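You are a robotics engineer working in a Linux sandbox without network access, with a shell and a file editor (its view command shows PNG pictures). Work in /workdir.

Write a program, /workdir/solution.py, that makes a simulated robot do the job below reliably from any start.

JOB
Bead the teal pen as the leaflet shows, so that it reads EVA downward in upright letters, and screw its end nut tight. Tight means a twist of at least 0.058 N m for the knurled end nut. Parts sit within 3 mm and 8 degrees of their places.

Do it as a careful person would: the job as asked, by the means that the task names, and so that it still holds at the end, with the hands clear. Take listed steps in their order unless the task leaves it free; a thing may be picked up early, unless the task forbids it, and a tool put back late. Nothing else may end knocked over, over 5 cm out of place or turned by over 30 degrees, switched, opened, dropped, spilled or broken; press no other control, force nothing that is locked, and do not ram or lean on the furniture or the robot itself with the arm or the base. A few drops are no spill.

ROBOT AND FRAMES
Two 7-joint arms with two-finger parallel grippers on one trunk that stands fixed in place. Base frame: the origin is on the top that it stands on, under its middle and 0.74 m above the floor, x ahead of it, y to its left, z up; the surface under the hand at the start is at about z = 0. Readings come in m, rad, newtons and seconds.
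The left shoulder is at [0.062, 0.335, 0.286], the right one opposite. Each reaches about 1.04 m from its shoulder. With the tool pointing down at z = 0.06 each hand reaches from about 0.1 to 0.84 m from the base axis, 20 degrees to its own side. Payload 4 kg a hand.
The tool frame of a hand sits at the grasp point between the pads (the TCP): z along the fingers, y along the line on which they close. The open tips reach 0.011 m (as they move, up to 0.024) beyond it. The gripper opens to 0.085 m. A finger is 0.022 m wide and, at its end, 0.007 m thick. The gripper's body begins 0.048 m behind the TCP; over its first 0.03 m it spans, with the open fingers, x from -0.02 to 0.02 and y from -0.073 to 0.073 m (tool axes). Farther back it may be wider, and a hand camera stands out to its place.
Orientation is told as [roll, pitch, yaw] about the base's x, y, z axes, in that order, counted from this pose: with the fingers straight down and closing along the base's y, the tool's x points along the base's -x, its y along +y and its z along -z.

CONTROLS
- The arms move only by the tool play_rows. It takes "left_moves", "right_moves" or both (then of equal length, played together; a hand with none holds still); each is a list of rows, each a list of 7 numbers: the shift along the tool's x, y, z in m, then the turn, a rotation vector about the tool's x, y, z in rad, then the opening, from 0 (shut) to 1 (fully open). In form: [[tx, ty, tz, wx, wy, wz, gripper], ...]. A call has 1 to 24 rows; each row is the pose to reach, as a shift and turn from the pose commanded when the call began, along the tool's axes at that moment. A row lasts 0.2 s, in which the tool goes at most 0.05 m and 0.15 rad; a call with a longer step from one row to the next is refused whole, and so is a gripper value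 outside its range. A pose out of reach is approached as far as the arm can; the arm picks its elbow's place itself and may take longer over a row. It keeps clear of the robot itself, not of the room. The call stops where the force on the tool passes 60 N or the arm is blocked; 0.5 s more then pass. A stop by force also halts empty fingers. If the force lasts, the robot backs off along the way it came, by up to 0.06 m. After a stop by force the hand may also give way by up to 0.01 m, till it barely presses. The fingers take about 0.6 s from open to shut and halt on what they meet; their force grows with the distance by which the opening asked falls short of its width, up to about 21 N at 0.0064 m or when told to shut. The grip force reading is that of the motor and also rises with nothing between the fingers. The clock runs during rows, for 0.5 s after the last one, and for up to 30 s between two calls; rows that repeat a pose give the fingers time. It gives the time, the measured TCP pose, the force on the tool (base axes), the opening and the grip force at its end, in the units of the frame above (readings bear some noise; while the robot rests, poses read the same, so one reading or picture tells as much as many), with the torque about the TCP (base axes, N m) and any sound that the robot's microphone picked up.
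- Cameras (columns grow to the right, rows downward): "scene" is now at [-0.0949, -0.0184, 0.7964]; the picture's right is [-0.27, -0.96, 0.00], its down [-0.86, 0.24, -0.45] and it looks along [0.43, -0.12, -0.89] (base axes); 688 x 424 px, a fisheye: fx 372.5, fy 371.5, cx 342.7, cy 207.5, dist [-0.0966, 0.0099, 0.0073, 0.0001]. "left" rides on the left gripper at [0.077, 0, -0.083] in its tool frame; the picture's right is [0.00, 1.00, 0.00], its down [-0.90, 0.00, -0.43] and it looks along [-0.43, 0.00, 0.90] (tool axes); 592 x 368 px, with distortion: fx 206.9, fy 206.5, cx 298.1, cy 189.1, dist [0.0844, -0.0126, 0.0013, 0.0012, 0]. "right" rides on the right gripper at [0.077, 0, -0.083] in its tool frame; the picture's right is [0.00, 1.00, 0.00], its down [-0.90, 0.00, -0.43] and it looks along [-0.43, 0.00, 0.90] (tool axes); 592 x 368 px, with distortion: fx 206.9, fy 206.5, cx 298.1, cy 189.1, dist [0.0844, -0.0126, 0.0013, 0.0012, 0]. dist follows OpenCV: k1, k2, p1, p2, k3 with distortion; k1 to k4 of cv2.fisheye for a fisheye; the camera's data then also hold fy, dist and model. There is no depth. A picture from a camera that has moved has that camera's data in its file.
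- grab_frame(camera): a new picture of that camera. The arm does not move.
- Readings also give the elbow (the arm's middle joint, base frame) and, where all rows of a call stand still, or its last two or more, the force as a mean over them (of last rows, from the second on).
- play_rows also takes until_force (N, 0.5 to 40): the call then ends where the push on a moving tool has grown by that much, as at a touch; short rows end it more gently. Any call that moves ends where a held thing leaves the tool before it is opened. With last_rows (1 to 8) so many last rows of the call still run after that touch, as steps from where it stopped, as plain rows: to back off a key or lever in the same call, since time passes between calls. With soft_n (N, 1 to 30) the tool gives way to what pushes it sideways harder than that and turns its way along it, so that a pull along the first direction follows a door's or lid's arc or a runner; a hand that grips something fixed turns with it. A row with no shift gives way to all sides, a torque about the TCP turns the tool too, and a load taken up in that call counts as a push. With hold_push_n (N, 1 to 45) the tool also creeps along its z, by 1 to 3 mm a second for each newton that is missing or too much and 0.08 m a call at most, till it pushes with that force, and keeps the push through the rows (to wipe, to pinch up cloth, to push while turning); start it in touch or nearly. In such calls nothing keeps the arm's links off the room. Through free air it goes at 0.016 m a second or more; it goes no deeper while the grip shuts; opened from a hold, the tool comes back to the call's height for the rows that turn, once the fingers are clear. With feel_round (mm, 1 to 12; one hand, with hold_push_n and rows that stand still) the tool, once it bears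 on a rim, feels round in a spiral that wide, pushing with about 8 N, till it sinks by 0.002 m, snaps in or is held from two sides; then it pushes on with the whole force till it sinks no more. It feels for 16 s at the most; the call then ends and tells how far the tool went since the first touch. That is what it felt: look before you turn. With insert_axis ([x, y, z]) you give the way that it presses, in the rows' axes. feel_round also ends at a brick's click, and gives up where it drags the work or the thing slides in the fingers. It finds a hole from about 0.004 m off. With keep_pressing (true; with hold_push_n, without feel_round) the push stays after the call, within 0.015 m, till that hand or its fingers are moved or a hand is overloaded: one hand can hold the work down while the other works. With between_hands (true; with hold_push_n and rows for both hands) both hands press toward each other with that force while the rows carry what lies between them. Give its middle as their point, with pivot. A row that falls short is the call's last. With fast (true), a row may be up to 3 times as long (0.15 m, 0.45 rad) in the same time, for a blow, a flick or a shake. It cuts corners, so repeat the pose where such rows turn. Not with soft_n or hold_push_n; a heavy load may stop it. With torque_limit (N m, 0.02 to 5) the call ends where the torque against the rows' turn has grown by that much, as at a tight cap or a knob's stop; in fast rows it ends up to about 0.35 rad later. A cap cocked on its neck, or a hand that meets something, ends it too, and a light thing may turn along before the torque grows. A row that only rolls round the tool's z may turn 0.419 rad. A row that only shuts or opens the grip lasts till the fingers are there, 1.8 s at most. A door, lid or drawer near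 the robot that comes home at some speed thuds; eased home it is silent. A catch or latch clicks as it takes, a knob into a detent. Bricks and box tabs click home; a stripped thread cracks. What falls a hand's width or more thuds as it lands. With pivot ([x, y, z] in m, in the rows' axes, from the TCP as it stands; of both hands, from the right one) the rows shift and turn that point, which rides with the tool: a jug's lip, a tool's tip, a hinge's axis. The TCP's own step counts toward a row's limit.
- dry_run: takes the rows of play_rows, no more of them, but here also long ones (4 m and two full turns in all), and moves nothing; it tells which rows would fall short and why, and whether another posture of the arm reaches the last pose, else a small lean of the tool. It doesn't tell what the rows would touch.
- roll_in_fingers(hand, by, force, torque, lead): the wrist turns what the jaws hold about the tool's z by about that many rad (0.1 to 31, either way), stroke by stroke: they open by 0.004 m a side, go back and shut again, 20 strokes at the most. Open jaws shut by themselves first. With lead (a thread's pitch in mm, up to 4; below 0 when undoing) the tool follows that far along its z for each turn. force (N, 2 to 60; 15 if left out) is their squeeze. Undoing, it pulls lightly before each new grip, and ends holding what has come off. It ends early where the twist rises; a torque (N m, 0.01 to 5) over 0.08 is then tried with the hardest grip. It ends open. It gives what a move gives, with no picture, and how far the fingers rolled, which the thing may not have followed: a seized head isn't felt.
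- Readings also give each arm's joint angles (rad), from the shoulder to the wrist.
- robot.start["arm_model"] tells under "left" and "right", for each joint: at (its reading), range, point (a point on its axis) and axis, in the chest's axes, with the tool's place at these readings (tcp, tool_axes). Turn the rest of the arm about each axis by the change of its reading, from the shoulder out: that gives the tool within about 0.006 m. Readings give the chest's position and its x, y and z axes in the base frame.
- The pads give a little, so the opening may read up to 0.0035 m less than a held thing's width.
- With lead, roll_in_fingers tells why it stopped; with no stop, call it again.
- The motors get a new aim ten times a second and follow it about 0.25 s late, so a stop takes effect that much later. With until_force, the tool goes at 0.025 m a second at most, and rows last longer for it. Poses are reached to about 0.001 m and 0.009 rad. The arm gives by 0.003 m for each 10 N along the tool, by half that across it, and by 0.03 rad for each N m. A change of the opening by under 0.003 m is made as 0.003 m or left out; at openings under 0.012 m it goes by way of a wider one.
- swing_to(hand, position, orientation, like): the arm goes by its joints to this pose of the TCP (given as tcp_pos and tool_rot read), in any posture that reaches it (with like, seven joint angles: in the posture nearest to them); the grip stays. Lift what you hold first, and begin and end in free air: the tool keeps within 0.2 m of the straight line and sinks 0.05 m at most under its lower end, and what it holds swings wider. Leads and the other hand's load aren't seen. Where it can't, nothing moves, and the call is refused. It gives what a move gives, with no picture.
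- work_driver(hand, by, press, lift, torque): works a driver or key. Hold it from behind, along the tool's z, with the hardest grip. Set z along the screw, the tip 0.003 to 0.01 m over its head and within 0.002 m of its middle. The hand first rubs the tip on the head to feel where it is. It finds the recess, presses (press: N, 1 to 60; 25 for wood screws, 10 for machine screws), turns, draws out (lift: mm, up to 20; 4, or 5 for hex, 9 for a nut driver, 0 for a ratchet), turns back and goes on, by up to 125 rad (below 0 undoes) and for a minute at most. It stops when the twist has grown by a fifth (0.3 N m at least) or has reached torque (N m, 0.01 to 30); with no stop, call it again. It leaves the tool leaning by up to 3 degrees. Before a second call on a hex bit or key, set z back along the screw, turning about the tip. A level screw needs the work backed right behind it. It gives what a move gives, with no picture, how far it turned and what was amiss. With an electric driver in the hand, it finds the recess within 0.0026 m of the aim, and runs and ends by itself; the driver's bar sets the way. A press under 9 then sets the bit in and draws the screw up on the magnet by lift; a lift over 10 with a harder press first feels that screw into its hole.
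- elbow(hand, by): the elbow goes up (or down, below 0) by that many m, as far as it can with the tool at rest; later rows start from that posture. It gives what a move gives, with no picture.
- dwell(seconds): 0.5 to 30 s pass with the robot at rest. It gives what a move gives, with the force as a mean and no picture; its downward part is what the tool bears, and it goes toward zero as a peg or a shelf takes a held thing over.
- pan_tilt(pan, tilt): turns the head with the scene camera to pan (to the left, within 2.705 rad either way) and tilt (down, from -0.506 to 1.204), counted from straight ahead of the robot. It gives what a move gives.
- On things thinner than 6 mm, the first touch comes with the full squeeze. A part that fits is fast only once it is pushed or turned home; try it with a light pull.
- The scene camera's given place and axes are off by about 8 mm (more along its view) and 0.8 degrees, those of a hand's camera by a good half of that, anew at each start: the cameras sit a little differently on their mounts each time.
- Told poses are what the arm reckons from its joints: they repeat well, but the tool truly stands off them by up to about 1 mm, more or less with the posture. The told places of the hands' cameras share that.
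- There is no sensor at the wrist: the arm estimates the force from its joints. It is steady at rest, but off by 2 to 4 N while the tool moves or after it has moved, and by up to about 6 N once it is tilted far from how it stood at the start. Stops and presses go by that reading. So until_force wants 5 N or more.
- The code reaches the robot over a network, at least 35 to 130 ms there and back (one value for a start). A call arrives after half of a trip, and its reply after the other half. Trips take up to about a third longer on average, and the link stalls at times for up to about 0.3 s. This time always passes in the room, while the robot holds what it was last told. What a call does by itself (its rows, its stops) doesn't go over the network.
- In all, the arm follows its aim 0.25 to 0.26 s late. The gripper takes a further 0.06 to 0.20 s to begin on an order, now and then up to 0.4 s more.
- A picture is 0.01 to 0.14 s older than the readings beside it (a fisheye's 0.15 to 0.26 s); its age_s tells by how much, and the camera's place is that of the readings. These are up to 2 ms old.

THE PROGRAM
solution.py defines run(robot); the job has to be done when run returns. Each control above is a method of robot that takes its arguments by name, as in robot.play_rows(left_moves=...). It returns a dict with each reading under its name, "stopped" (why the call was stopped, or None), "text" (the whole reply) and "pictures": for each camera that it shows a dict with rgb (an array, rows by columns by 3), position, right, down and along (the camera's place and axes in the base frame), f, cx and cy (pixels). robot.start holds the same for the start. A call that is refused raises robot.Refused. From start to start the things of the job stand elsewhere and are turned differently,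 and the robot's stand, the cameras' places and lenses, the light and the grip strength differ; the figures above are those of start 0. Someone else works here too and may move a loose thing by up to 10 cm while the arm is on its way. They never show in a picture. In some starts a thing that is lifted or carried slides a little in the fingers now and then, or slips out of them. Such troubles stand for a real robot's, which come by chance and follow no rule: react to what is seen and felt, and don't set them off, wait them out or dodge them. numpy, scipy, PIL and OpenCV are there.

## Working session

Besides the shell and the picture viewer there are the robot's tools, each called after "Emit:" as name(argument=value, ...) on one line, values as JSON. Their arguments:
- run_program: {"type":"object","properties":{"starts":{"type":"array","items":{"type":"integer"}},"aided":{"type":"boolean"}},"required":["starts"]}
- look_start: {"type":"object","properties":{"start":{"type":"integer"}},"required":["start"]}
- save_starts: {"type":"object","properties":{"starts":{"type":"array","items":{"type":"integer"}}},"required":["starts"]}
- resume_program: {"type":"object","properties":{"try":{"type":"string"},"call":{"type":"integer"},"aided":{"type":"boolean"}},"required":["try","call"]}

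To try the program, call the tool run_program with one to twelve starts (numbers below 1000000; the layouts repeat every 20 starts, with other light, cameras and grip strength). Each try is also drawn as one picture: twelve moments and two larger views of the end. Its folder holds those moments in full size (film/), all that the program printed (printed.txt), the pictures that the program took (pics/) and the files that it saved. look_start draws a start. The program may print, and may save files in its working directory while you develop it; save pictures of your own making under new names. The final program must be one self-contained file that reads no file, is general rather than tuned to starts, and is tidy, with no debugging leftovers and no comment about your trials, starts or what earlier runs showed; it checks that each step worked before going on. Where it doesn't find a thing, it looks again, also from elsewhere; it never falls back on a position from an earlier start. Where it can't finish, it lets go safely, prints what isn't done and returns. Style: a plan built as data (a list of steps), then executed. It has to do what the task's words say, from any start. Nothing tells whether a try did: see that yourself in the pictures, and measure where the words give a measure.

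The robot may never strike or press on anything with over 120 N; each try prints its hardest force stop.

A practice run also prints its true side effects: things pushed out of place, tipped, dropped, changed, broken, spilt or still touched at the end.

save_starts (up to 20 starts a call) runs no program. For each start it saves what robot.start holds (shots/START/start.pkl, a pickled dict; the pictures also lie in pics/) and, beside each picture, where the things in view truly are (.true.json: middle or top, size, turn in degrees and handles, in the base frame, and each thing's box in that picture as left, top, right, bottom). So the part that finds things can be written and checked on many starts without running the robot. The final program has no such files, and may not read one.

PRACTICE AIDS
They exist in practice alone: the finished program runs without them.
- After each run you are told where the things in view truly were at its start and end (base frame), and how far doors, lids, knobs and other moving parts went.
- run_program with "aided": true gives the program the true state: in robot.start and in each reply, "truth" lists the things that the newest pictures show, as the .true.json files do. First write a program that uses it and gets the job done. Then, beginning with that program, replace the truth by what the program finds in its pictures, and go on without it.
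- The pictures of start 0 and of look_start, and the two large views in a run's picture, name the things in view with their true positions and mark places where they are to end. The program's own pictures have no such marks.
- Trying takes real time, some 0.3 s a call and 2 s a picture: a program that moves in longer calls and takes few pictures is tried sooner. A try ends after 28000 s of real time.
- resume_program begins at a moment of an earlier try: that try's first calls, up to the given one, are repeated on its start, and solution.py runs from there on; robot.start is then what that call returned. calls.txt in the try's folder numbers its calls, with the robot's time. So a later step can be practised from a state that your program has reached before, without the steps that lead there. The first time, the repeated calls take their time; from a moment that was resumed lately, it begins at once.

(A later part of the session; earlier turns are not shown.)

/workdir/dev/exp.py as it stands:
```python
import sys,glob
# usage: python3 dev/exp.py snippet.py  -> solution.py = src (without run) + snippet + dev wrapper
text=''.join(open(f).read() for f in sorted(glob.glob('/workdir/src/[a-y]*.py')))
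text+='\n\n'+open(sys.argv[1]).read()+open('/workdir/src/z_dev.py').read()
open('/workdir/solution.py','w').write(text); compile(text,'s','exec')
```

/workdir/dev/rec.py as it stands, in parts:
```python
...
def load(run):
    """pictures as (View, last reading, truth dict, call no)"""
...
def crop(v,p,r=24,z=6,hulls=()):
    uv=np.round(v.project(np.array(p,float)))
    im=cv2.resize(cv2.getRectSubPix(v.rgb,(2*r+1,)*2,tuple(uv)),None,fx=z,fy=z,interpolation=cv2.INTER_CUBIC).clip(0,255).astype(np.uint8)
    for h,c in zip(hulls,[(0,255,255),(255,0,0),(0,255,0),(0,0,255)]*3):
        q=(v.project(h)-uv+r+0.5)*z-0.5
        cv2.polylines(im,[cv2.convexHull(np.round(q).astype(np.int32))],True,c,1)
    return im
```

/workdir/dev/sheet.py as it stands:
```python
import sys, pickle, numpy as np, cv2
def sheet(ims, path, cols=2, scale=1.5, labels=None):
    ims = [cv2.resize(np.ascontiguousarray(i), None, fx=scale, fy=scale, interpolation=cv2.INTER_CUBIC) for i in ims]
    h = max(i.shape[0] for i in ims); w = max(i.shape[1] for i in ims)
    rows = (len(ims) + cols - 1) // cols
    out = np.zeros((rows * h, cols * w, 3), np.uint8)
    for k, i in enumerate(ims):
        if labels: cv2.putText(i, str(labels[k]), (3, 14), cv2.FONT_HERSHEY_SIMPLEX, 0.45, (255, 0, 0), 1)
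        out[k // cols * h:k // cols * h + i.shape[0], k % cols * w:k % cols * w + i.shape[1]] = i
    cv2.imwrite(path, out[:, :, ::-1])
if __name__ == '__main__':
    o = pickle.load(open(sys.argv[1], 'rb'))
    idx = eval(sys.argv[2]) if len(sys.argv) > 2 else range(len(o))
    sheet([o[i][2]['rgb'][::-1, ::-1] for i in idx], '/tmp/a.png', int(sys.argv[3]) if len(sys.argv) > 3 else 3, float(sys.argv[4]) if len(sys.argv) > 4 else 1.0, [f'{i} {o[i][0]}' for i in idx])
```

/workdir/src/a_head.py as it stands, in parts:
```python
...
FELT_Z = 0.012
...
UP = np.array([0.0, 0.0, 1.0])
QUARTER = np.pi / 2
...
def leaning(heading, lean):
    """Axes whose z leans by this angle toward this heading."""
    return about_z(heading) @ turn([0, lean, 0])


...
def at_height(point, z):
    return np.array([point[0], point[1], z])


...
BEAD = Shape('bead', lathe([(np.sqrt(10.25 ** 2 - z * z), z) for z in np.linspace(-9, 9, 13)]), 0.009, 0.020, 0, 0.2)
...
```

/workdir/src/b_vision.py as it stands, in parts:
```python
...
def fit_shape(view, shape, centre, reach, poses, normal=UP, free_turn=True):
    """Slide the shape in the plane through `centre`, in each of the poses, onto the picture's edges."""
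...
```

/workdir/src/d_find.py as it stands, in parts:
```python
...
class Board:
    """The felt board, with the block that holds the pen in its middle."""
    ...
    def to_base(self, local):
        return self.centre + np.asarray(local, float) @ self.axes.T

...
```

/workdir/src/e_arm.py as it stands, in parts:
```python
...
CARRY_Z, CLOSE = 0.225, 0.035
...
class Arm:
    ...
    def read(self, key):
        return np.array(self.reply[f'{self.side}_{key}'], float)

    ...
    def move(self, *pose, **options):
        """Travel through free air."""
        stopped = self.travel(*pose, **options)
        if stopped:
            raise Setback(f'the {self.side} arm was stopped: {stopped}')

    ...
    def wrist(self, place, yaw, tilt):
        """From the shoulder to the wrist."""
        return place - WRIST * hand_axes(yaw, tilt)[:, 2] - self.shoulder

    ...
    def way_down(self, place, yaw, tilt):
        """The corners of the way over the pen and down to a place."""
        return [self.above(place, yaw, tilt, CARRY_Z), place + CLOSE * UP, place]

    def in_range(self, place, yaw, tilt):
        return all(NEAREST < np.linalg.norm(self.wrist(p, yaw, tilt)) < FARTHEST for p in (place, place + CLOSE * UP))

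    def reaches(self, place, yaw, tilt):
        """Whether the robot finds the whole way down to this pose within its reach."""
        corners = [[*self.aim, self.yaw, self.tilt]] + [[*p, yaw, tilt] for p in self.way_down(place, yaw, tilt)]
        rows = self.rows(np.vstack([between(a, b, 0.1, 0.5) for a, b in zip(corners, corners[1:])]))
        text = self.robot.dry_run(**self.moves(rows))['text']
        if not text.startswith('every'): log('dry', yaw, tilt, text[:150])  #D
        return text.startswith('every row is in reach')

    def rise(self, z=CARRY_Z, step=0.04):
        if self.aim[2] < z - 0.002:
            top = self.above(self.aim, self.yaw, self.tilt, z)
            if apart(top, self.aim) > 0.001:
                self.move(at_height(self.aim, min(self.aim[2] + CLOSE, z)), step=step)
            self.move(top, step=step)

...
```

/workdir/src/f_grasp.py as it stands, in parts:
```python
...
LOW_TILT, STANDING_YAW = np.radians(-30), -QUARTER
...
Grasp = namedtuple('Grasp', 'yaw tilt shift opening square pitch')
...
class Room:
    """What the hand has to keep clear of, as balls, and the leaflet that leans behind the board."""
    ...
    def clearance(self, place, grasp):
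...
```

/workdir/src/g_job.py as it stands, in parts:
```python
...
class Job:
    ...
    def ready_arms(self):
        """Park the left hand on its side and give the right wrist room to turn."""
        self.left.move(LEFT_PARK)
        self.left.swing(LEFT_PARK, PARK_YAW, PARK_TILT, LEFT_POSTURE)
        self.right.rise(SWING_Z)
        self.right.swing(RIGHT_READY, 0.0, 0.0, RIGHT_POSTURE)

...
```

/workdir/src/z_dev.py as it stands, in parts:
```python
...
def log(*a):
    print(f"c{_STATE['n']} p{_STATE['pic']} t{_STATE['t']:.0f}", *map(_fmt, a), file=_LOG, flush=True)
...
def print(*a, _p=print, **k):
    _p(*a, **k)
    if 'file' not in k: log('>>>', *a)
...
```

```bash
cd /workdir; cut -c1-170 runs/020_start68/log.txt | grep -v "hover\|held \|letter " | tail -n +151 | head -110
```

```text
c290 p77 t399 hole 0.01947 upright 0
c290 p77 t399 close 1.996 misfit 0.9187 moved [2.46 -1.01] [91.48 90.00]
c294 p77 t407 grasp purple bead [-0.5236 0 0 0.038 0 0] [0.2844 -0.0924 0.022]
c295 p78 t407 hole 0.2914 upright 0.0534
c295 p78 t407 hole 0.2816 upright 0.05458
c295 p78 t407 close 2.188 misfit 0.3054 moved [-2.00 0.35] [-150.47 90.00]
c299 p78 t416 grasp purple bead [-2.63 -0.52 0.00 0.04 0.00 1.57] [0.2824 -0.0921 0.022]
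c300 p79 t416 hole 0.0218 upright 0
c300 p79 t416 hole 0.03918 upright 0
c300 p79 t416 close 1.913 misfit 0.412 moved [2.07 -0.48] [89.69 90.00]
c304 p79 t424 grasp purple bead [-0.5236 0 0 0.038 0 0] [0.2845 -0.0925 0.022]
c305 p80 t424 hole 0.1356 upright 0.04394
c305 p80 t424 hole 0.1384 upright 0.04351
c305 p80 t424 close 2.184 misfit 0.3251 moved [-2.36 0.82] [-150.26 90.00]
c305 p80 t424 >>> thread the focal bead: the fingers did not get round the purple bead
c310 p82 t430 on pen pu [2.06 2.07] [1.74 -0.35 -19.57] 31 [0 0]
c312 p83 t431 block 1.857 [0.0617 -0.1363]
c312 p83 t431 stock gr0 bl0 pu0 en0 4
c315 p83 t435 grasp purple bead [-0.52 0.00 0.00 0.04 1.00 0.00] [0.2834 -0.0935 0.021]
c316 p84 t435 hole 0.09976 upright 0.03275
c316 p84 t435 hole 0.1019 upright 0.03336
c316 p84 t435 close 2.158 misfit 0.1319 moved [-1.08 1.68] [-150.06 90.00]
c320 p84 t444 grasp purple bead [-2.62 -0.52 0.00 0.04 0.00 1.57] [0.2823 -0.0918 0.022]
c321 p85 t444 hole 0.02579 upright 0
c321 p85 t444 hole 0.02854 upright 0
c321 p85 t444 close 1.948 misfit 0.3209 moved [1.74 -0.76] [89.49 90.00]
c325 p85 t452 grasp purple bead [-0.5236 0 0 0.038 0 0] [0.2841 -0.0926 0.022]
c326 p86 t452 hole 0.3488 upright 0.05889
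c326 p86 t452 hole 0.3408 upright 0.06028
c326 p86 t452 close 2.192 misfit 0.05516 moved [-1.72 0.56] [102.27 76.00]
c329 p87 t455 hole 0.1012 upright 0.08796
c329 p87 t455 hole 0.1108 upright 0.08408
c329 p87 t455 close 2.291 misfit 0.2022 moved [-0.90 0.30] [-137.37 90.00]
c333 p87 t463 grasp purple bead [-2.40 -0.52 0.00 0.04 0.00 1.57] [0.2815 -0.0917 0.022]
c334 p88 t463 hole 0.2382 upright 0
c334 p88 t463 hole 0.2219 upright 0
c334 p88 t463 close 2.02 misfit 0.1432 moved [3.38 0.38] [102.96 90.00]
c338 p88 t471 grasp purple bead [-4.49 -0.52 0.00 0.04 0.00 1.57] [0.2848 -0.0914 0.022]
c339 p89 t471 hole 0.9102 upright 0.0335
c339 p89 t471 hole 0.9145 upright 0.02984
c339 p89 t471 close 1.948 misfit 2.068 moved [-1.55 -3.22] [-72.00 88.00]
c343 p89 t476 grasp purple bead [-4.40 -0.52 0.00 0.04 0.00 1.54] [0.2833 -0.0946 0.022]
c344 p90 t476 hole 0.9968 upright 0
c344 p90 t476 hole 0.9874 upright 0
c344 p90 t476 close 1.916 misfit 0.4773 moved [-0.2921 0.3176] [-68.00 92.00]
c347 p91 t479 hole 1.013 upright 0
c347 p91 t479 hole 1.012 upright 0
c347 p91 t479 close 2.199 misfit 6.005 moved [0.94 -1.18] [-72.00 88.00]
c347 p91 t479 at [0.33 -1.04 -0.92]
c348 p91 t481 shut 0.0191 [-0.80 -1.70 -1.00]
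c353 p91 t495    ! ['the right upper arm leant on something, up to 47 N', 'hardest press of base, trunk or arm so far: 37 N', 'stops so far: 1', 'stopped in row 6 (right 
c353 p91 t495 >>> thread the focal bead: the right arm was stopped: the arm was blocked (upper arm on something outside)
c354 p91 t496    ! ['the right upper arm leant on something, up to 17 N', 'hardest press of base, trunk or arm so far: 37 N', 'stops so far: 1']
c356 p91 t497    ! ['hardest press of base, trunk or arm so far: 37 N', 'stops so far: 1']
c357 p91 t500    ! ['the right upper arm leant on something, up to 45 N', 'hardest press of base, trunk or arm so far: 45 N', 'stops so far: 2', 'stopped in row 6 (right 
c357 p91 t500 >>> clearing the hands: the right arm was stopped: the arm was blocked (upper arm on something outside)
c358 p91 t502    ! ['hardest press of base, trunk or arm so far: 45 N', 'stops so far: 2']
c359 p91 t505    ! ['hardest press of base, trunk or arm so far: 45 N', 'stops so far: 2']
c361 p92 t508    ! ['hardest press of base, trunk or arm so far: 45 N', 'stops so far: 2']
c362 p93 t508 on pen pu [2.09 2.01] [1.40 -0.32 -20.13] 31 [0 0]
c363 p93 t509    ! ['hardest press of base, trunk or arm so far: 45 N', 'stops so far: 2']
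c364 p94 t509 block 1.845 [0.1394 0.1419]
c364 p94 t509 stock gr0 bl0 en0 3
c365 p94 t513    ! ['hardest press of base, trunk or arm so far: 45 N', 'stops so far: 2']
c366 p94 t516    ! ['hardest press of base, trunk or arm so far: 45 N', 'stops so far: 2']
c367 p95 t516 block 1.862 [0.2463 0.0912]
c367 p95 t516 stock gr0 bl0 en1 3
c368 p95 t521    ! ['hardest press of base, trunk or arm so far: 45 N', 'stops so far: 2']
c369 p96 t521 block 1.982 [-0.2251 0.0898]
c369 p96 t521 stock gr0 bl0 pu5 3
c371 p96 t525    ! ['hardest press of base, trunk or arm so far: 45 N', 'stops so far: 2']
c372 p96 t527    ! ['hardest press of base, trunk or arm so far: 45 N', 'stops so far: 2']
c372 p96 t527 grasp purple bead [-0.52 0.00 0.00 0.04 1.00 0.00] [0.4471 -0.1806 0.021]
c373 p97 t527 hole 0.2744 upright 0.09055
c373 p97 t527 hole 0.2764 upright 0.09025
c373 p97 t527 close 1.026 misfit 25.01 moved [5.53 -1.61] [-149.58 90.00]
c373 p97 t527 >>> thread the focal bead: the purple bead is no longer where it was seen
c374 p97 t529    ! ['hardest press of base, trunk or arm so far: 45 N', 'stops so far: 2']
c376 p97 t532    ! ['hardest press of base, trunk or arm so far: 45 N', 'stops so far: 2']
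c377 p97 t534    ! ['hardest press of base, trunk or arm so far: 45 N', 'stops so far: 2']
c377 p97 t534 set down [0.3748 -0.1072 0.0355] [-1.57 1.01 0.00 0.04 0.00 1.54]
c378 p97 t535    ! ['the right upper arm leant on something, up to 66 N', 'hardest press of base, trunk or arm so far: 66 N', 'stops so far: 3', 'stopped in row 3 (right 
c378 p97 t535 >>> clearing the hands: the right arm was stopped: the arm was blocked (upper arm on something outside)
c379 p97 t538    ! ['the right upper arm leant on something, up to 57 N', 'hardest press of base, trunk or arm so far: 66 N', 'stops so far: 3']
c380 p97 t541    ! ['hardest press of base, trunk or arm so far: 66 N', 'stops so far: 3']
c382 p98 t543    ! ['hardest press of base, trunk or arm so far: 66 N', 'stops so far: 3']
c383 p99 t543 on pen pu [2.13 2.01] [1.28 -0.55 -19.30] 31 [0 0]
c384 p99 t545    ! ['hardest press of base, trunk or arm so far: 66 N', 'stops so far: 3']
c385 p100 t545 block 1.855 [-0.4747 -0.2786]
c385 p100 t545 stock gr0 bl0 en0 3
c386 p100 t549    ! ['hardest press of base, trunk or arm so far: 66 N', 'stops so far: 3']
c387 p100 t552    ! ['hardest press of base, trunk or arm so far: 66 N', 'stops so far: 3']
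c388 p101 t552 block 1.872 [0.0319 0.0634]
c388 p101 t552 stock gr0 bl0 en1 3
c389 p101 t557    ! ['hardest press of base, trunk or arm so far: 66 N', 'stops so far: 3']
c390 p102 t557 block 1.963 [-0.72 0.12]
c390 p102 t557 stock gr0 bl0 pu6 3
c392 p102 t560    ! ['hardest press of base, trunk or arm so far: 66 N', 'stops so far: 3']
c393 p102 t562    ! ['hardest press of base, trunk or arm so far: 66 N', 'stops so far: 3']
c393 p102 t562 grasp purple bead [-0.52 0.00 0.00 0.04 1.00 0.00] [0.4479 -0.1829 0.021]
c394 p103 t562 hole 0.2489 upright 0.1672
c394 p103 t562 hole 0.246 upright 0.1735
c394 p103 t562 close 1.086 misfit 25.01 moved [4.47 -0.53] [-149.32 90.00]
c394 p103 t562 >>> thread the focal bead: the purple bead is no longer where it was seen
c395 p103 t564    ! ['hardest press of base, trunk or arm so far: 66 N', 'stops so far: 3']
c397 p103 t567    ! ['hardest press of base, trunk or arm so far: 66 N', 'stops so far: 3']
c398 p103 t569    ! ['hardest press of base, trunk or arm so far: 66 N', 'stops so far: 3']
c398 p103 t569 set down [0.3748 -0.1072 0.0355] [-1.57 1.01 0.00 0.04 0.00 1.54]
c399 p103 t570    ! ['the right upper arm leant on something, up to 69 N', 'hardest press of base, trunk or arm so far: 69 N', 'stops so far: 4', 'stopped in row 3 (right
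c399 p103 t570 >>> clearing the hands: the right arm was stopped: the arm was blocked (upper arm on something outside)
```

```bash
cd /workdir; cut -c1-170 runs/020_start75/log.txt | grep -v "hover\|held \|block\|stock" | sed -n 22,120p
```

```text
c69 p17 t109 grasp pink V cube [-0.5882 0.2 0 0.034 0 0] [0.3427 -0.0016 0.02]
c70 p18 t109 letter [0.93 0.79 0.42 0.47 0.44 0.51]
c70 p18 t109 close 2.263 misfit 0.2088 moved [0.4027 -0.026] [53.30 0.00]
c73 p19 t112 letter [0.93 0.68 0.43 0.48 0.42 0.48]
c73 p19 t112 close 2.202 misfit 2.179 moved [-0.1049 0.2813] [52.14 0.00]
c73 p19 t112 at [0.5574 0.3957 -0.2989]
c74 p19 t114 shut 0.0161 [-1.50 0.60 -0.90]
c78 p19 t120 set down [0.339 -0.0426 0.0394] [-0.5212 0.2 0 0.034 0 0]
c87 p20 t132 grasp pink V cube [-0.54 0.00 0.00 0.03 1.00 0.00] [0.3345 -0.0414 0.02]
c88 p21 t132 letter [0.95 0.70 0.41 0.52 0.43 0.52]
c88 p21 t132 close 2.317 misfit 1.321 moved [0.67 1.20] [60.58 0.00]
c91 p22 t135 letter [0.91 0.54 0.34 0.38 0.43 0.43]
c91 p22 t135 close 2.286 misfit 8.837 moved [-0.0488 0.0016] [58.33 0.00]
c91 p22 t135 at [-0.3666 0.656 -0.0592]
c92 p22 t137 shut 0.0161 [-0.90 -0.80 0.50]
c97 p24 t143 rod 2.097 [-0.6 0.4]
c104 p26 t150 sunk 10.18 False [-0.10 0.80 -0.50]
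c105 p26 t153 seat -0.6781 False [-1.90 0.60 2.60]
c111 p28 t158 on pen pi [2.08 2.02] [0.83 -1.39 1.22] 0.4674 [0.3725 0.4931]
c116 p29 t164 grasp white E cube [-0.66 0.00 0.00 0.03 1.00 0.00] [0.4382 0.1555 0.02]
c117 p30 t164 letter [0.91 0.86 0.36 0.47 0.27 0.47]
c117 p30 t164 close 2.202 misfit 0.1152 moved [-0.47 -0.91] [49.65 0.00]
c120 p31 t167 letter [0.90 0.79 0.30 0.36 0.22 0.40]
c120 p31 t167 close 2.116 misfit 1.594 moved [0.0709 0.1522] [49.27 0.00]
c120 p31 t167 at [-0.47 1.19 0.07]
c121 p31 t169 shut 0.0161 [-1.20 0.20 1.90]
c128 p33 t179 on pen wh [1.88 1.84] [1.37 -1.77 -16.62] 15.05 [-4.39 0.66]
c131 p34 t180 dry -4.604 0 right hand would fall short: row 7, 8, 9, 10 (row 7: joint 6, 7 at its end (1 is at the shoulder); short by 0.001 m and 1.204 rad; another post
c132 p34 t180 dry -4.604 0 right hand would fall short: row 7, 8, 9, 10 (row 7: joint 6, 7 at its end (1 is at the shoulder); short by 0.001 m and 1.204 rad; another post
c135 p34 t186 grasp white E cube [-1.46 0.20 0.00 0.03 0.00 0.00] [0.3348 0.0113 0.02]
c136 p35 t186 letter [0.35 0.33 0.64 0.25 0.88 0.34]
c136 p35 t186 close 2.034 misfit 0.3116 moved [-0.14 1.06] [-172.24 90.00]
c140 p35 t190 grasp white E cube [-1.44 0.20 0.00 0.03 0.00 0.00] [0.3347 0.0123 0.02]
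c141 p36 t190 letter [0.42 0.43 0.71 0.09 0.88 0.13]
c141 p36 t190 close 2.016 misfit 0.4063 moved [-0.0948 -0.6735] [-171.55 90.00]
c144 p37 t193 letter [0.34 0.35 0.68 0.15 0.87 0.18]
c144 p37 t193 close 2.219 misfit 1.233 moved [0.4165 0.1077] [-169.35 90.00]
c144 p37 t193 at [0.53 0.92 -0.24]
c145 p37 t195 shut 0.0161 [-1.40 0.00 -0.70]
c149 p37 t203 set down [0.3306 -0.0404 0.0395] [-3.14 0.20 0.00 0.03 0.00 0.00]
c159 p38 t220 grasp white E cube [-0.01 0.00 0.00 0.03 1.00 0.00] [0.3349 -0.0414 0.02]
c160 p39 t220 letter [0.40 0.39 0.26 0.87 0.28 0.70]
c160 p39 t220 close 2.111 misfit 0.5171 moved [0.62 1.78] [91.44 90.00]
c164 p39 t224 grasp white E cube [0.0251 0 0 0.034 0 0] [0.3355 -0.0396 0.02]
c165 p40 t224 letter [0.30 0.31 0.13 0.90 0.14 0.70]
c165 p40 t224 close 2.029 misfit 0.5694 moved [-0.0386 -0.271] [91.42 90.00]
c168 p41 t227 letter [0.23 0.22 0.13 0.91 0.17 0.69]
c168 p41 t227 close 2.079 misfit 0.7223 moved [0.4538 0.1238] [89.94 90.00]
c168 p41 t227 at [-1.55 0.69 0.10]
c169 p41 t229 shut 0.0164 [-1.10 1.20 0.00]
c173 p41 t235 set down [0.3335 -0.0404 0.0386] [0.0024 0 0 0.034 0 0]
c182 p42 t246 grasp white E cube [-0.05 0.00 0.00 0.03 1.00 0.00] [0.3324 -0.043 0.02]
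c183 p43 t246 letter [0.35 0.36 0.19 0.88 0.22 0.68]
c183 p43 t246 close 2.053 misfit 0.723 moved [0.75 2.51] [88.59 90.00]
c187 p43 t251 grasp white E cube [-0.0246 0 0 0.034 0 0] [0.3331 -0.0405 0.02]
c188 p44 t251 letter [0.29 0.30 0.13 0.91 0.15 0.73]
c188 p44 t251 close 2.085 misfit 0.539 moved [0.3941 -0.2713] [89.34 90.00]
c191 p45 t254 letter [0.17 0.19 0.16 0.91 0.17 0.69]
c191 p45 t254 close 2.068 misfit 1.294 moved [0.4404 0.3546] [90.54 90.00]
c191 p45 t254 at [-1.31 0.96 -0.40]
c192 p45 t256 shut 0.0161 [-1.80 -1.00 -1.10]
c196 p45 t261 set down [0.3338 -0.0404 0.0381] [0.0024 0 0 0.034 0 0]
c205 p46 t274 grasp white E cube [-0.00 0.00 0.00 0.03 1.00 0.00] [0.3332 -0.0422 0.02]
c206 p47 t274 letter [0.31 0.33 0.17 0.91 0.19 0.73]
c206 p47 t274 close 2.111 misfit 0.3097 moved [0.72 2.58] [89.74 90.00]
c210 p47 t278 grasp white E cube [-0.0045 0 0 0.034 0 0] [0.334 -0.0396 0.02]
c211 p48 t278 letter [0.23 0.24 0.11 0.87 0.11 0.71]
c211 p48 t278 close 2.068 misfit 0.3604 moved [-0.31 -0.1915] [92.63 90.00]
c214 p49 t281 letter [0.20 0.24 0.17 0.91 0.21 0.72]
c214 p49 t281 close 2.093 misfit 0.6534 moved [0.4387 0.0555] [90.89 90.00]
c214 p49 t281 at [-1.47 0.89 -0.06]
c215 p49 t283 shut 0.0164 [-1.70 0.30 0.10]
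c219 p49 t289 set down [0.3336 -0.0404 0.0384] [0.0024 0 0 0.034 0 0]
c228 p50 t301 grasp white E cube [-0.04 0.00 0.00 0.03 1.00 0.00] [0.3354 -0.0416 0.02]
c229 p51 t301 letter [0.35 0.33 0.28 0.87 0.25 0.71]
c229 p51 t301 close 2.142 misfit 0.9945 moved [-0.12 1.51] [89.87 90.00]
c233 p51 t306 grasp white E cube [-0.0022 0 0 0.034 0 0] [0.3352 -0.04 0.02]
c234 p52 t306 letter [0.40 0.40 0.31 0.86 0.28 0.71]
c234 p52 t306 close 2.184 misfit 0.5643 moved [0.0114 -0.239] [89.82 90.00]
c237 p53 t308 letter [0.29 0.29 0.28 0.89 0.25 0.70]
c237 p53 t308 close 2.209 misfit 1.04 moved [0.0989 0.134] [88.56 90.00]
c237 p53 t308 at [-1.09 0.57 0.05]
c238 p53 t310 shut 0.0164 [-2.20 0.70 0.30]
c245 p55 t318 on pen wh [1.89 1.79] [1.03 -1.54 -17.06] 11.23 [-5.61 -2.85]
c250 p56 t324 grasp white E cube [-0.01 0.00 0.00 0.03 1.00 0.00] [0.3554 -0.0407 0.02]
c251 p57 t324 letter [0.25 0.24 0.08 0.91 0.11 0.74]
c251 p57 t324 close 2.071 misfit 0.3285 moved [0.1213 0.2102] [91.17 90.00]
c255 p57 t328 grasp white E cube [0.0204 0 0 0.034 0 0] [0.3555 -0.0405 0.02]
c256 p58 t328 letter [0.34 0.33 0.17 0.91 0.20 0.74]
c256 p58 t328 close 2.108 misfit 0.2941 moved [-0.1066 0.1509] [91.23 90.00]
c259 p59 t331 letter [0.25 0.26 0.22 0.90 0.22 0.71]
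c259 p59 t331 close 2.159 misfit 0.6026 moved [0.139 0.3286] [91.71 90.00]
c259 p59 t331 at [-1.19 0.41 -0.13]
c260 p59 t333 shut 0.0161 [-0.90 -0.30 -0.20]
c264 p59 t339 set down [0.3639 -0.0402 0.0384] [0.0024 0 0 0.034 0 0]
c273 p60 t351 grasp white E cube [-0.00 0.00 0.00 0.03 1.00 0.00] [0.3641 -0.0412 0.02]
c274 p61 t351 letter [0.34 0.33 0.20 0.93 0.22 0.74]
c274 p61 t351 close 2.077 misfit 0.228 moved [0.3363 0.5846] [89.87 90.00]
c278 p61 t356 grasp white E cube [-0.0023 0 0 0.034 0 0] [0.3644 -0.0407 0.02]
```

```bash
cd /workdir; cat > /tmp/a.py <<'E'
exec(open('/workdir/dev/rec.py').read())
P,rec=load('020_start68')
for i in list(range(334,358))+[376,377,378]:
    k,kw,r=rec[i-1]
    if 'right_elbow' in r: print(i,k,np.round(r['right_tcp_pos'],3),np.round(r['right_tool_rot'],2),np.round(r['right_elbow'],3).tolist(),np.round(r['right_joint angles'],2), (r['stopped'] or '')[:40])
print(rec[352][2]['text'][:1500])
E
python3 /tmp/a.py; cat dev/kin.py
```

```text
335 play_rows [ 0.29 -0.09  0.23] [ 0.   -0.52 -2.4 ] [0.263, -0.223, 0.638] [ 0.51  0.58 -0.45  1.53  0.14  1.59 -0.25] 
337 play_rows [ 0.29 -0.1   0.23] [ 0.   -0.52  1.79] [0.101, -0.328, 0.705] [ 0.19  0.1  -0.11  2.22 -0.67  0.91 -1.2 ] 
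338 play_rows [ 0.29 -0.1   0.07] [ 0.   -0.53  1.79] [0.278, -0.325, 0.645] [ 0.05  0.55 -0.3   2.41 -1.18  0.4  -0.52] 
340 play_rows [ 0.29 -0.1   0.23] [ 0.   -0.52  1.8 ] [0.099, -0.323, 0.705] [ 0.32  0.09  0.03  2.22 -0.68  0.92 -1.19] 
342 play_rows [ 0.29 -0.1   0.23] [ 0.   -0.52  1.88] [0.112, -0.319, 0.703] [ 0.3   0.12  0.03  2.18 -0.65  0.97 -1.12] 
343 play_rows [ 0.29 -0.1   0.07] [ 0.   -0.53  1.88] [0.272, -0.295, 0.648] [ 0.19  0.54 -0.11  2.38 -1.12  0.53 -0.48] 
345 play_rows [ 0.29 -0.1   0.06] [ 0.   -0.53  1.95] [0.292, -0.291, 0.635] [ 0.19  0.6  -0.12  2.35 -1.1   0.52 -0.42] 
346 play_rows [ 0.29 -0.1   0.04] [ 0.   -0.53  1.95] [0.317, -0.295, 0.617] [ 0.16  0.67 -0.16  2.35 -1.2   0.46 -0.31] 
348 play_rows [ 0.29 -0.1   0.04] [ 0.   -0.53  1.95] [0.317, -0.295, 0.617] [ 0.16  0.67 -0.16  2.36 -1.2   0.46 -0.31] 
349 play_rows [ 0.29 -0.1   0.23] [ 0.   -0.52  1.95] [0.12, -0.316, 0.702] [ 0.31  0.14  0.04  2.15 -0.63  1.01 -1.08] 
351 play_rows [ 0.32 -0.1   0.23] [ 0.    0.24 -2.95] [0.081, -0.32, 0.706] [ 0.67  0.06 -0.19  2.13  0.23  0.78 -0.81] 
352 play_rows [ 0.34 -0.11  0.23] [ 0.    1.02 -1.57] [0.227, -0.305, 0.671] [ 0.18  0.41  0.42  2.34 -1.23  1.29  2.74] 
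353 play_rows [ 0.34 -0.11  0.1 ] [ 0.02  1.   -1.55] [0.332, -0.527, 0.539] [-0.61  0.94 -0.66  2.38 -1.35  0.48  3.08] stopped in row 6 (right hand): the arm w
354 play_rows [ 0.34 -0.11  0.23] [ 0.    1.   -1.56] [0.206, -0.451, 0.661] [-0.65  0.48 -0.68  2.31 -1.06  0.83  2.5 ] 
356 play_rows [ 0.34 -0.11  0.23] [-0.    1.01 -1.57] [0.208, -0.454, 0.659] [-0.66  0.49 -0.68  2.31 -1.07  0.84  2.51] 
357 play_rows [ 0.35 -0.11  0.11] [ 0.04  1.   -1.52] [0.327, -0.516, 0.552] [-0.59  0.89 -0.62  2.37 -1.33  0.53  3.06] stopped in row 6 (right hand): the arm w
376 play_rows [ 0.38 -0.11  0.22] [-0.    1.01 -1.57] [0.23, -0.393, 0.665] [-0.32  0.45 -0.25  2.23 -1.14  1.03  2.58] 
377 play_rows [ 0.38 -0.11  0.07] [ 0.    1.02 -1.57] [0.361, -0.521, 0.51] [-0.55  1.02 -0.57  2.26 -1.3   0.54  3.06] 
378 play_rows [ 0.38 -0.1   0.07] [ 0.06  1.   -1.49] [0.362, -0.528, 0.502] [-0.56  1.04 -0.62  2.26 -1.28  0.48  3.07] stopped in row 3 (right hand): the arm w
time: 494.8
left_tcp_pos: [0.3802, 0.5498, 0.3598]
left_tool_rot: [0.004, 1.0, 2.204]
left_force: [0.1, 2.4, -0.9]
left_wrist_torque: [0.07, -0.43, -0.1]
left_grip_width: 0.085
left_finger_force: 0.1
left_joint angles: [-1.021, 0.445, 0.267, 1.595, 2.281, -1.82, -0.801]
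left_elbow: [0.1511, 0.4881, 0.6649]
right_tcp_pos: [0.3437, -0.1069, 0.101]
right_tool_rot: [0.019, 0.998, -1.548]
right_force: [0.9, -0.9, -2.0]
right_wrist_torque: [0.25, 0.15, 0.39]
right_grip_width: 0.0191
right_finger_force: 32.5
right_joint angles: [-0.607, 0.935, -0.656, 2.375, -1.353, 0.485, 3.084]
right_elbow: [0.3321, -0.527, 0.539]
right joints allow a turn about the tool's z of: [6.109, -2.793]
the right upper arm leant on something, up to 47 N
chest position: [-0.0, -0.0001, 0.2857]
chest axes: [[1.0, 0.0, 0.0], [0.0, 1.0, -0.0002], [0.0, 0.0002, 1.0]]
head pan, tilt: [-0.4, 1.201]
hardest press of base, trunk or arm so far: 37 N
stops so far: 1
stopped in row 6 (right hand): the arm was blocked (upper arm on something outside); the commanded pose is now the measured one
exec(open('/workdir/dev/rec.py').read())
S=pickle.load(open('/workdir/shots/0/start.pkl','rb'))
def fk(side,q,S=S):
    m=S['arm_model'][side]; R=np.eye(3); t=np.zeros(3); pts=[]
    for a,p,ax,qi in zip(m['at'],m['point'],m['axis'],q):
        p=np.array(p); pts.append(R@p+t+S['chest position'])
        r=turn(np.array(ax)*(qi-a)); t=t+R@(p-r@p); R=R@r
    return R@np.array(m['tcp'])+t+S['chest position'], R@np.array(m['tool_axes']).T, pts
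def ik(side,place,axes,q0,fix=None):
    def f(q):
        p,R,_=fk(side,q)
        return np.r_[(p-place)*100,turn_vector(R.T@axes)*30,(q-q0)*0.01,([] if fix is None else [(q[fix[0]]-fix[1])*3])]
    r=least_squares(f,q0); return r.x,np.abs(r.fun[:6]).max()
```

View /workdir/runs/020_start68/film.png

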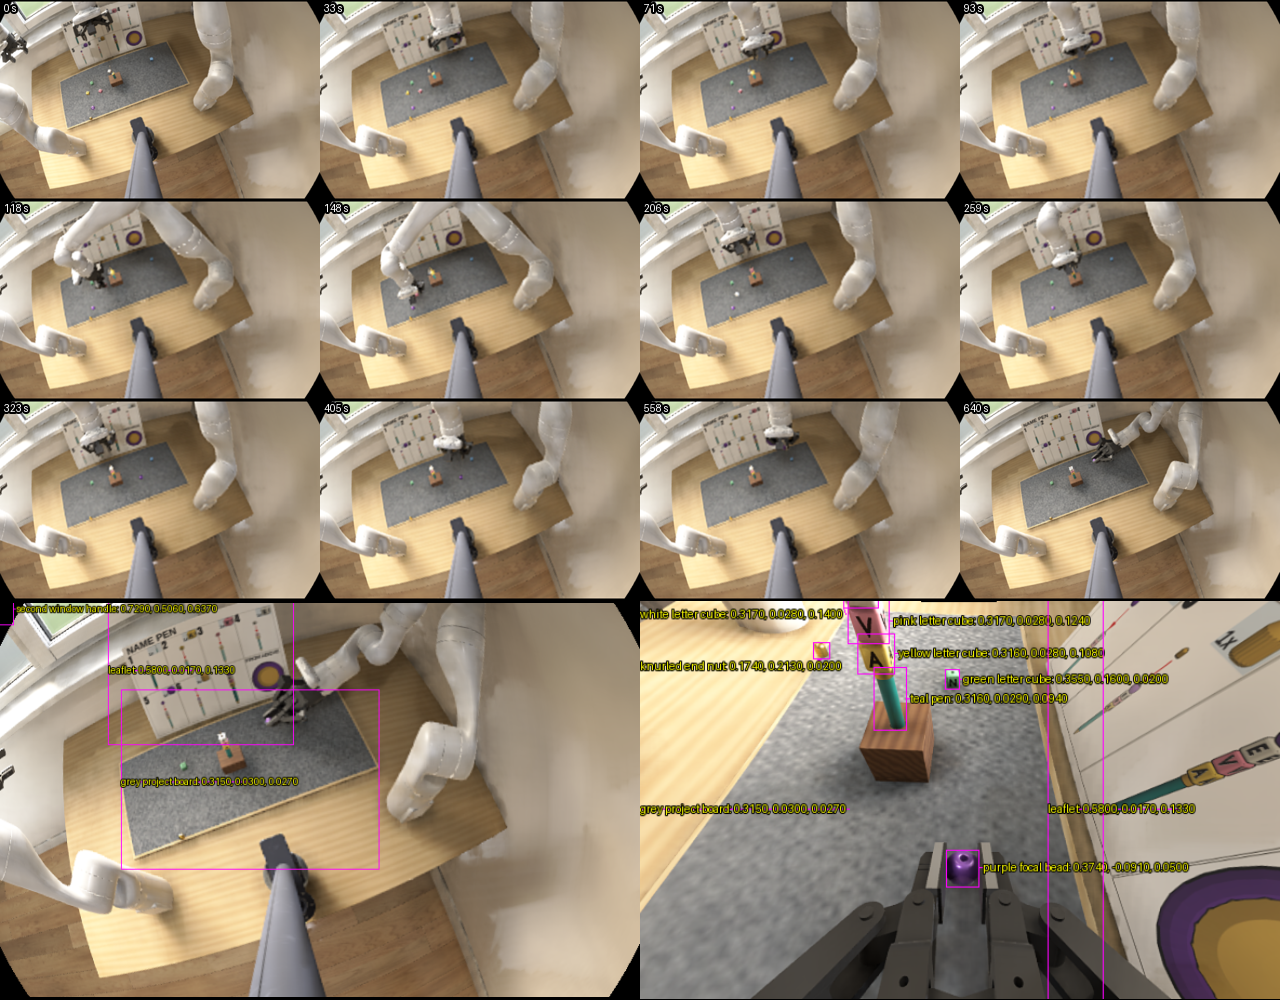

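```bash
cd /workdir; cat > /tmp/a.py <<'E'
exec(open('/workdir/dev/rec.py').read())
import os
for run in sorted(os.listdir('runs')):
    if run[:3] not in ('017','018','020') or not os.path.exists(f'runs/{run}/rec.pkl'): continue
    start,rec=pickle.load(open(f'runs/{run}/rec.pkl','rb'))
    R=[(r['right_elbow'][1],i+1,r) for i,(k,kw,r) in enumerate(rec) if 'right_elbow' in r]
    y,i,r=min(R,key=lambda a:a[0])
    print(run,'start',np.round(start['right_elbow'][1],3),'min',round(y,3),i,np.round(r['right_tcp_pos'],3),np.round(r['right_tool_rot'],2),np.round(r['right_joint angles'],2), 'median',np.round(np.median([a[0] for a in R]),2))
print({k:(np.round(v,3).tolist()) for k,v in start['arm_model']['right'].items() if k in('range','point')})
E
python3 /tmp/a.py
cat > /tmp/b.py <<'E'
exec(open('/workdir/dev/rec.py').read())
P,rec=load('020_start68')
ims=[];lab=[]
for i in [61,62,63,65,66,67,68,74,75,76,77,86,87,88,89,90,91,64]:
    v,last,T,c=P[i]
    t=T.get('purple')
    if not t: continue
    ce=np.array(t['centre'])
    hs=np.radians(np.arange(0,180,10))
    poses=[leaning(h,QUARTER) for h in hs]
    sc=[fit_shape(v,BEAD._replace(holed=0),at_height(ce,FELT_Z+0.01),0.003,[p],free_turn=False).score for p in poses]
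    up=fit_shape(v,BEAD._replace(holed=0),at_height(ce,FELT_Z+0.009),0.003,[np.eye(3)],free_turn=False).score
    az=np.degrees(np.arctan2(*(v.place-ce)[1::-1]))
    print(i,'az',round(az),'best',np.degrees(hs[np.argmax(sc)]).round(),'max %.2f min %.2f up %.2f'%(max(sc),min(sc),up),{k:t[k] for k in t if k in('yaw','tilt')})
    ims.append(crop(v,ce,22,5)); lab.append(str(i))
sheet(ims,'/tmp/s.png',6,1,lab)
E
python3 /tmp/b.py
```

```text
017_start18 start -0.326 min -0.327 3 [ 0.4  -0.49  0.36] [-0. -0.  0.] [ 0.13  0.17  0.69  1.54 -0.11  1.47 -2.58] median -0.32
017_start3 start -0.334 min -0.334 3 [ 0.44 -0.13  0.36] [ 0. -0.  0.] [ 0.02  0.36 -0.7   1.33  0.23  1.53  2.44] median -0.32
017_start7 start -0.525 min -0.525 1 [ 0.35 -0.3   0.38] [0. 0. 0.] [ 1.91 -0.54  1.1   1.69  0.48  1.7   2.34] median -0.31
017_start8 start -0.198 min -0.315 4 [ 0.36 -0.1   0.36] [0. 0. 0.] [ 0.28  0.18 -0.45  1.5   0.08  1.47  2.41] median -0.26
018_start61 start -0.363 min -0.363 1 [ 0.43 -0.17  0.34] [0. 0. 0.] [-0.2   0.33 -0.86  1.48  0.25  1.45  2.48] median -0.3
018_start64 start -0.466 min -0.466 1 [ 0.47 -0.28  0.31] [0. 0. 0.] [-0.66  0.53 -1.27  1.54  0.51  1.45  2.52] median -0.23
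018_start66 start -0.511 min -0.511 1 [ 0.37 -0.27  0.33] [ 0. -0. -0.] [ 2.06 -0.54  1.28  1.78  0.51  1.54  2.29] median -0.29
018_start68 start -0.209 min -0.315 4 [ 0.36 -0.1   0.36] [ 0.  0. -0.] [ 0.28  0.18 -0.45  1.5   0.07  1.47  2.41] median -0.24
018_start72 start -0.329 min -0.329 1 [ 0.35 -0.14  0.39] [0. 0. 0.] [ 0.22  0.08 -0.39  1.53  0.03  1.54  2.54] median -0.23
018_start75 start -0.273 min -0.326 253 [ 0.29 -0.15  0.23] [ 0.    0.   -0.52] [ 0.3   0.09 -0.4   2.06  0.04  1.    1.9 ] median -0.18
018_start77 start -0.254 min -0.315 3 [ 0.36 -0.1   0.36] [0. 0. 0.] [ 0.28  0.18 -0.45  1.51  0.08  1.47  2.41] median -0.17
018_start78 start -0.283 min -0.555 225 [ 0.23 -0.25  0.24] [ 0.01  0.01 -0.52] [-1.03  0.66 -2.14  2.23  0.55  1.33  1.26] median -0.31
020_start64 start -0.466 min -0.466 1 [ 0.47 -0.28  0.31] [0. 0. 0.] [-0.66  0.53 -1.27  1.54  0.51  1.45  2.52] median -0.25
020_start68 start -0.209 min -0.528 378 [ 0.38 -0.1   0.07] [ 0.06  1.   -1.49] [-0.56  1.04 -0.62  2.26 -1.28  0.48  3.07] median -0.23
020_start72 start -0.329 min -0.365 220 [ 0.3  -0.25  0.07] [-0.    0.2  -0.52] [-0.16  0.47 -0.4   2.31  0.08  0.55  2.33] median -0.2
020_start75 start -0.273 min -0.316 1044 [ 0.36 -0.04  0.23] [ 0.   -0.    0.04] [ 0.11  0.52 -0.96  1.7   0.46  1.17  1.99] median -0.25
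020_start78 start -0.283 min -0.488 132 [ 0.4  -0.25  0.04] [ 0.    0.6  -1.57] [-0.55  0.77 -0.36  2.18 -0.72  0.5   2.52] median -0.32
{'range': [[-3.054, 3.054], [-2.199, 2.199], [-3.054, 3.054], [0.035, 2.531], [-3.054, 3.054], [-2.042, 2.042], [-3.054, 3.054]], 'point': [[0.06, -0.33, -0.128], [0.063, -0.335, 0.0], [0.113, -0.314, 0.203], [0.164, -0.283, 0.405], [0.334, -0.403, 0.405], [0.419, -0.466, 0.406], [0.419, -0.466, 0.238]]}
61 az 150 best 50.0 max 2.07 min 2.03 up 2.03 {'yaw': -40.0, 'tilt': 97}
62 az 150 best 80.0 max 2.06 min 2.04 up 2.05 {'yaw': -40.0, 'tilt': 97}
63 az 150 best 60.0 max 2.27 min 2.19 up 2.19 {'yaw': -40.0, 'tilt': 97}
65 az 151 best 150.0 max 2.02 min 1.96 up 2.00 {'yaw': -158.0, 'tilt': 97}
66 az 30 best 130.0 max 1.84 min 1.77 up 1.82 {'yaw': -158.0, 'tilt': 97}
67 az 150 best 160.0 max 2.00 min 1.93 up 1.98 {'yaw': -158.0, 'tilt': 97}
68 az 29 best 120.0 max 1.86 min 1.80 up 1.85 {'yaw': -158.0, 'tilt': 97}
74 az 151 best 150.0 max 1.99 min 1.93 up 1.97 {'yaw': -158.0, 'tilt': 97}
75 az 150 best 120.0 max 1.96 min 1.91 up 1.95 {'yaw': -158.0, 'tilt': 97}
76 az 152 best 130.0 max 2.21 min 2.14 up 2.19 {'yaw': -158.0, 'tilt': 97}
77 az 31 best 130.0 max 1.90 min 1.85 up 1.90 {'yaw': -158.0, 'tilt': 97}
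86 az 151 best 120.0 max 2.02 min 1.96 up 2.00 {'yaw': -158.0, 'tilt': 97}
87 az 163 best 50.0 max 2.19 min 2.12 up 2.16 {'yaw': -158.0, 'tilt': 97}
88 az 43 best 150.0 max 1.91 min 1.87 up 1.92 {'yaw': -158.0, 'tilt': 97}
89 az -78 best 30.0 max 1.91 min 1.86 up 1.91 {'yaw': -158.0, 'tilt': 97}
90 az -74 best 30.0 max 1.88 min 1.84 up 1.87 {'yaw': -158.0, 'tilt': 97}
91 az -70 best 0.0 max 2.07 min 2.01 up 2.09 {'yaw': -158.0, 'tilt': 97}
64 az 107 best 170.0 max 1.98 min 1.97 up 1.98 {'yaw': -158.0, 'tilt': 97}
```

View /tmp/s.png

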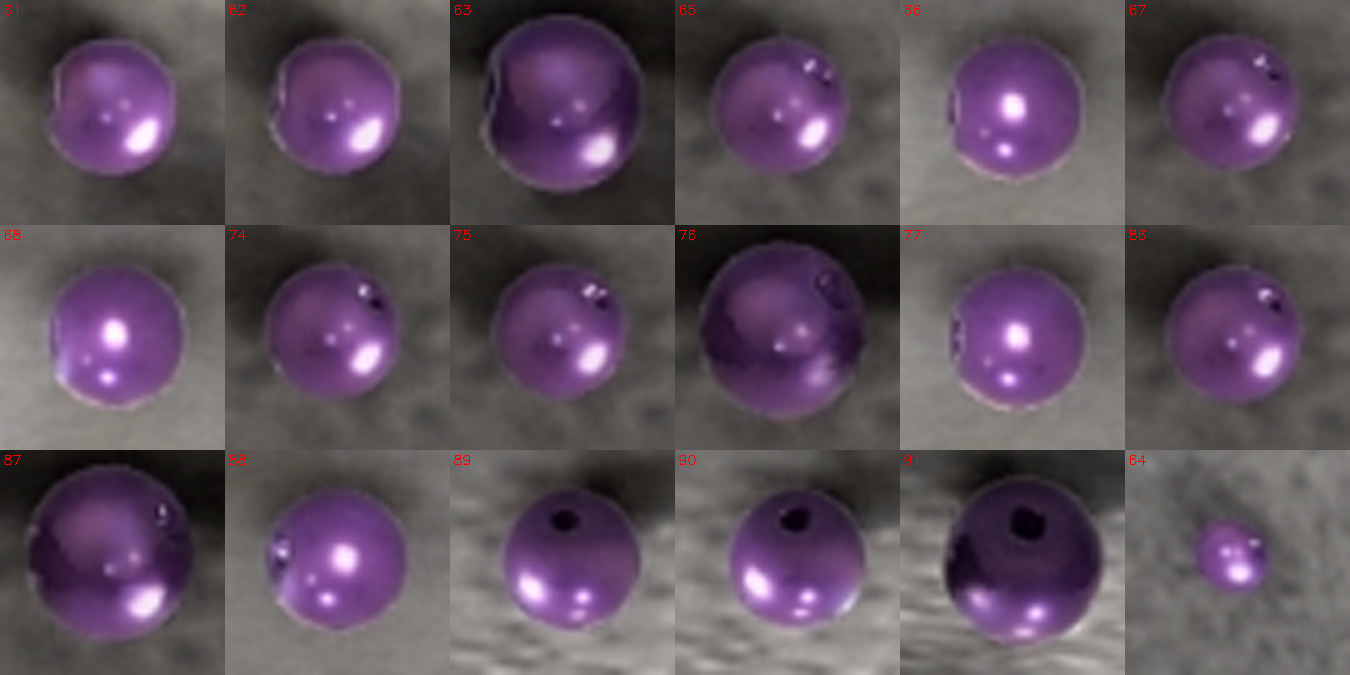

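```bash
cd /workdir; cat > /tmp/e.py <<'E'
def run(robot):
    job=Job(robot); job.ready_arms()
    T={t['name'].split()[0]:t for t in robot.start['truth']}
    pen=np.array(T['teal']['centre']); job.board=Board(pen,0.0); r=job.right
    room=Room(job.board,[])
    for sx,sy in [(0.06,0.12),(0.0,0.21),(-0.06,0.12),(0.06,-0.12),(0.06,-0.21)]:
        for yaw in np.radians([-105,-135,-165,-195]):
            spot=job.board.to_base([sx,sy,0.036]); tilt=np.radians(60)
            g=Grasp(yaw,tilt,0,0.034,False,0)
            w=r.wrist(spot,yaw,tilt)
            gap=room.clearance(spot,g)
            tag=f'{sx} {sy} {np.degrees(yaw):.0f} w{np.linalg.norm(w):.2f} wy{(w+r.shoulder-pen)[1]:.2f} gap{gap*1000:.0f}'
            if gap<0.003 or not r.in_range(spot,yaw,tilt) or (w+r.shoulder-pen)[1]<-0.26: log('skip',tag); continue
            try:
                r.move(at_height(job.board.to_base([0,0.1,0]),CARRY_Z),-QUARTER,LOW_TILT)
                if not r.reaches(spot,yaw,tilt): log('unreach',tag); continue
                top,close,place=r.way_down(spot,yaw,tilt)
                r.move(top,yaw,tilt); e1=r.read('elbow')
                r.move(close); r.move(place+0.012*UP)
                log('ok',tag,e1-pen*[0,1,0],r.read('elbow')-pen*[0,1,0],r.read('joint angles'))
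                r.rise()
            except Setback as s:
                log('fail',tag,s); r.rise()
E
python3 dev/exp.py /tmp/e.py
```

```text
(no output)
```

Emit:
run_program(starts=[75,78,68], aided=true)

```text
start 75: the program ran to its end; ended at 25 s after 11 calls; force stops 0; side effects: none; picture: runs/021_start75/film.png
truly, at the start (base frame, m): yellow letter cube middle [0.358, 0.137, 0.02], turned 150.0 degrees; pink letter cube middle [0.343, -0.001, 0.02], turned -128.0 degrees; white letter cube middle [0.438, 0.155, 0.02], turned 48.0 degrees; purple focal bead middle [0.295, 0.218, 0.021], turned -79.0 degrees; knurled end nut middle [0.288, -0.145, 0.02], turned -140.0 degrees; teal pen middle [0.365, 0.08, 0.094], turned -90.0 degrees; blue letter cube middle [0.415, -0.13, 0.02], turned -104.0 degrees; leaflet middle [0.627, 0.077, 0.133], turned -89.0 degrees; green letter cube middle [0.405, 0.21, 0.02], turned -82.0 degrees; grey project board middle [0.365, 0.08, 0.027], turned -90.0 degrees
truly, at the end (base frame, m): yellow letter cube middle [0.358, 0.137, 0.02], turned 150.0 degrees; pink letter cube middle [0.343, -0.001, 0.02], turned -128.0 degrees; white letter cube middle [0.438, 0.155, 0.02], turned 48.0 degrees; purple focal bead middle [0.295, 0.218, 0.021], turned -79.0 degrees; knurled end nut middle [0.288, -0.145, 0.02], turned -140.0 degrees; teal pen middle [0.365, 0.08, 0.094], turned -90.0 degrees; green letter cube middle [0.405, 0.21, 0.02], turned -82.0 degrees; grey project board middle [0.365, 0.08, 0.027], turned -90.0 degrees; leaflet middle [0.627, 0.077, 0.133], turned -89.0 degrees; blue letter cube middle [0.415, -0.13, 0.02], turned -104.0 degrees

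start 78: the program ran to its end; ended at 72 s after 21 calls; force stops 0; side effects: none; picture: runs/021_start78/film.png
truly, at the start (base frame, m): yellow letter cube middle [0.359, -0.229, 0.02], turned 160.0 degrees; pink letter cube middle [0.374, 0.064, 0.02], turned 121.0 degrees; white letter cube middle [0.397, -0.237, 0.02], turned 71.0 degrees; purple focal bead middle [0.232, -0.251, 0.021], turned -74.0 degrees; knurled end nut middle [0.255, -0.072, 0.02], turned 161.0 degrees; leaflet middle [0.627, -0.081, 0.133], turned -90.0 degrees; green letter cube middle [0.405, 0.01, 0.02], turned -82.0 degrees; teal pen middle [0.365, -0.12, 0.094], turned -90.0 degrees; blue letter cube middle [0.415, -0.33, 0.02], turned -104.0 degrees; grey project board middle [0.365, -0.12, 0.027], turned -90.0 degrees
truly, at the end (base frame, m): yellow letter cube middle [0.359, -0.229, 0.02], turned 160.0 degrees; pink letter cube middle [0.374, 0.064, 0.02], turned 121.0 degrees; white letter cube middle [0.397, -0.237, 0.02], turned 71.0 degrees; green letter cube middle [0.405, 0.01, 0.02], turned -82.0 degrees; teal pen middle [0.365, -0.12, 0.094], turned -90.0 degrees; grey project board middle [0.365, -0.12, 0.027], turned -90.0 degrees; leaflet middle [0.627, -0.081, 0.133], turned -90.0 degrees

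start 68: the program ran to its end; ended at 51 s after 23 calls; force stops 0; side effects: none; picture: runs/021_start68/film.png
truly, at the start (base frame, m): yellow letter cube middle [0.309, 0.195, 0.02], turned 66.0 degrees; pink letter cube middle [0.292, 0.125, 0.02], turned 46.0 degrees; white letter cube middle [0.383, 0.051, 0.02], turned 57.0 degrees; purple focal bead middle [0.22, 0.186, 0.021], turned -30.0 degrees; knurled end nut middle [0.174, 0.213, 0.02], turned -39.0 degrees; teal pen middle [0.315, 0.03, 0.094], turned -90.0 degrees; leaflet middle [0.58, 0.017, 0.133], turned -91.0 degrees; grey project board middle [0.315, 0.03, 0.027], turned -90.0 degrees; green letter cube middle [0.355, 0.16, 0.02], turned -82.0 degrees; blue letter cube middle [0.365, -0.18, 0.02], turned -104.0 degrees; second window handle middle [0.729, 0.506, 0.637], turned to 0.0 degrees (shut 0.0, open 90.0)
truly, at the end (base frame, m): yellow letter cube middle [0.309, 0.195, 0.02], turned 66.0 degrees; pink letter cube middle [0.292, 0.125, 0.02], turned 46.0 degrees; white letter cube middle [0.383, 0.051, 0.02], turned 57.0 degrees; purple focal bead middle [0.22, 0.186, 0.021], turned -30.0 degrees; teal pen middle [0.315, 0.03, 0.094], turned -90.0 degrees; green letter cube middle [0.355, 0.16, 0.02], turned -82.0 degrees; grey project board middle [0.315, 0.03, 0.027], turned -90.0 degrees; leaflet middle [0.58, 0.017, 0.133], turned -91.0 degrees; blue letter cube middle [0.365, -0.18, 0.02], turned -104.0 degrees; second window handle middle [0.729, 0.506, 0.637], turned to 0.0 degrees (shut 0.0, open 90.0)
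truly, parts that move: second window handle turns from 0 (shut) to 90 (open) degrees: 0 at the start, 0 to 0 on the way, 0 at the end
```

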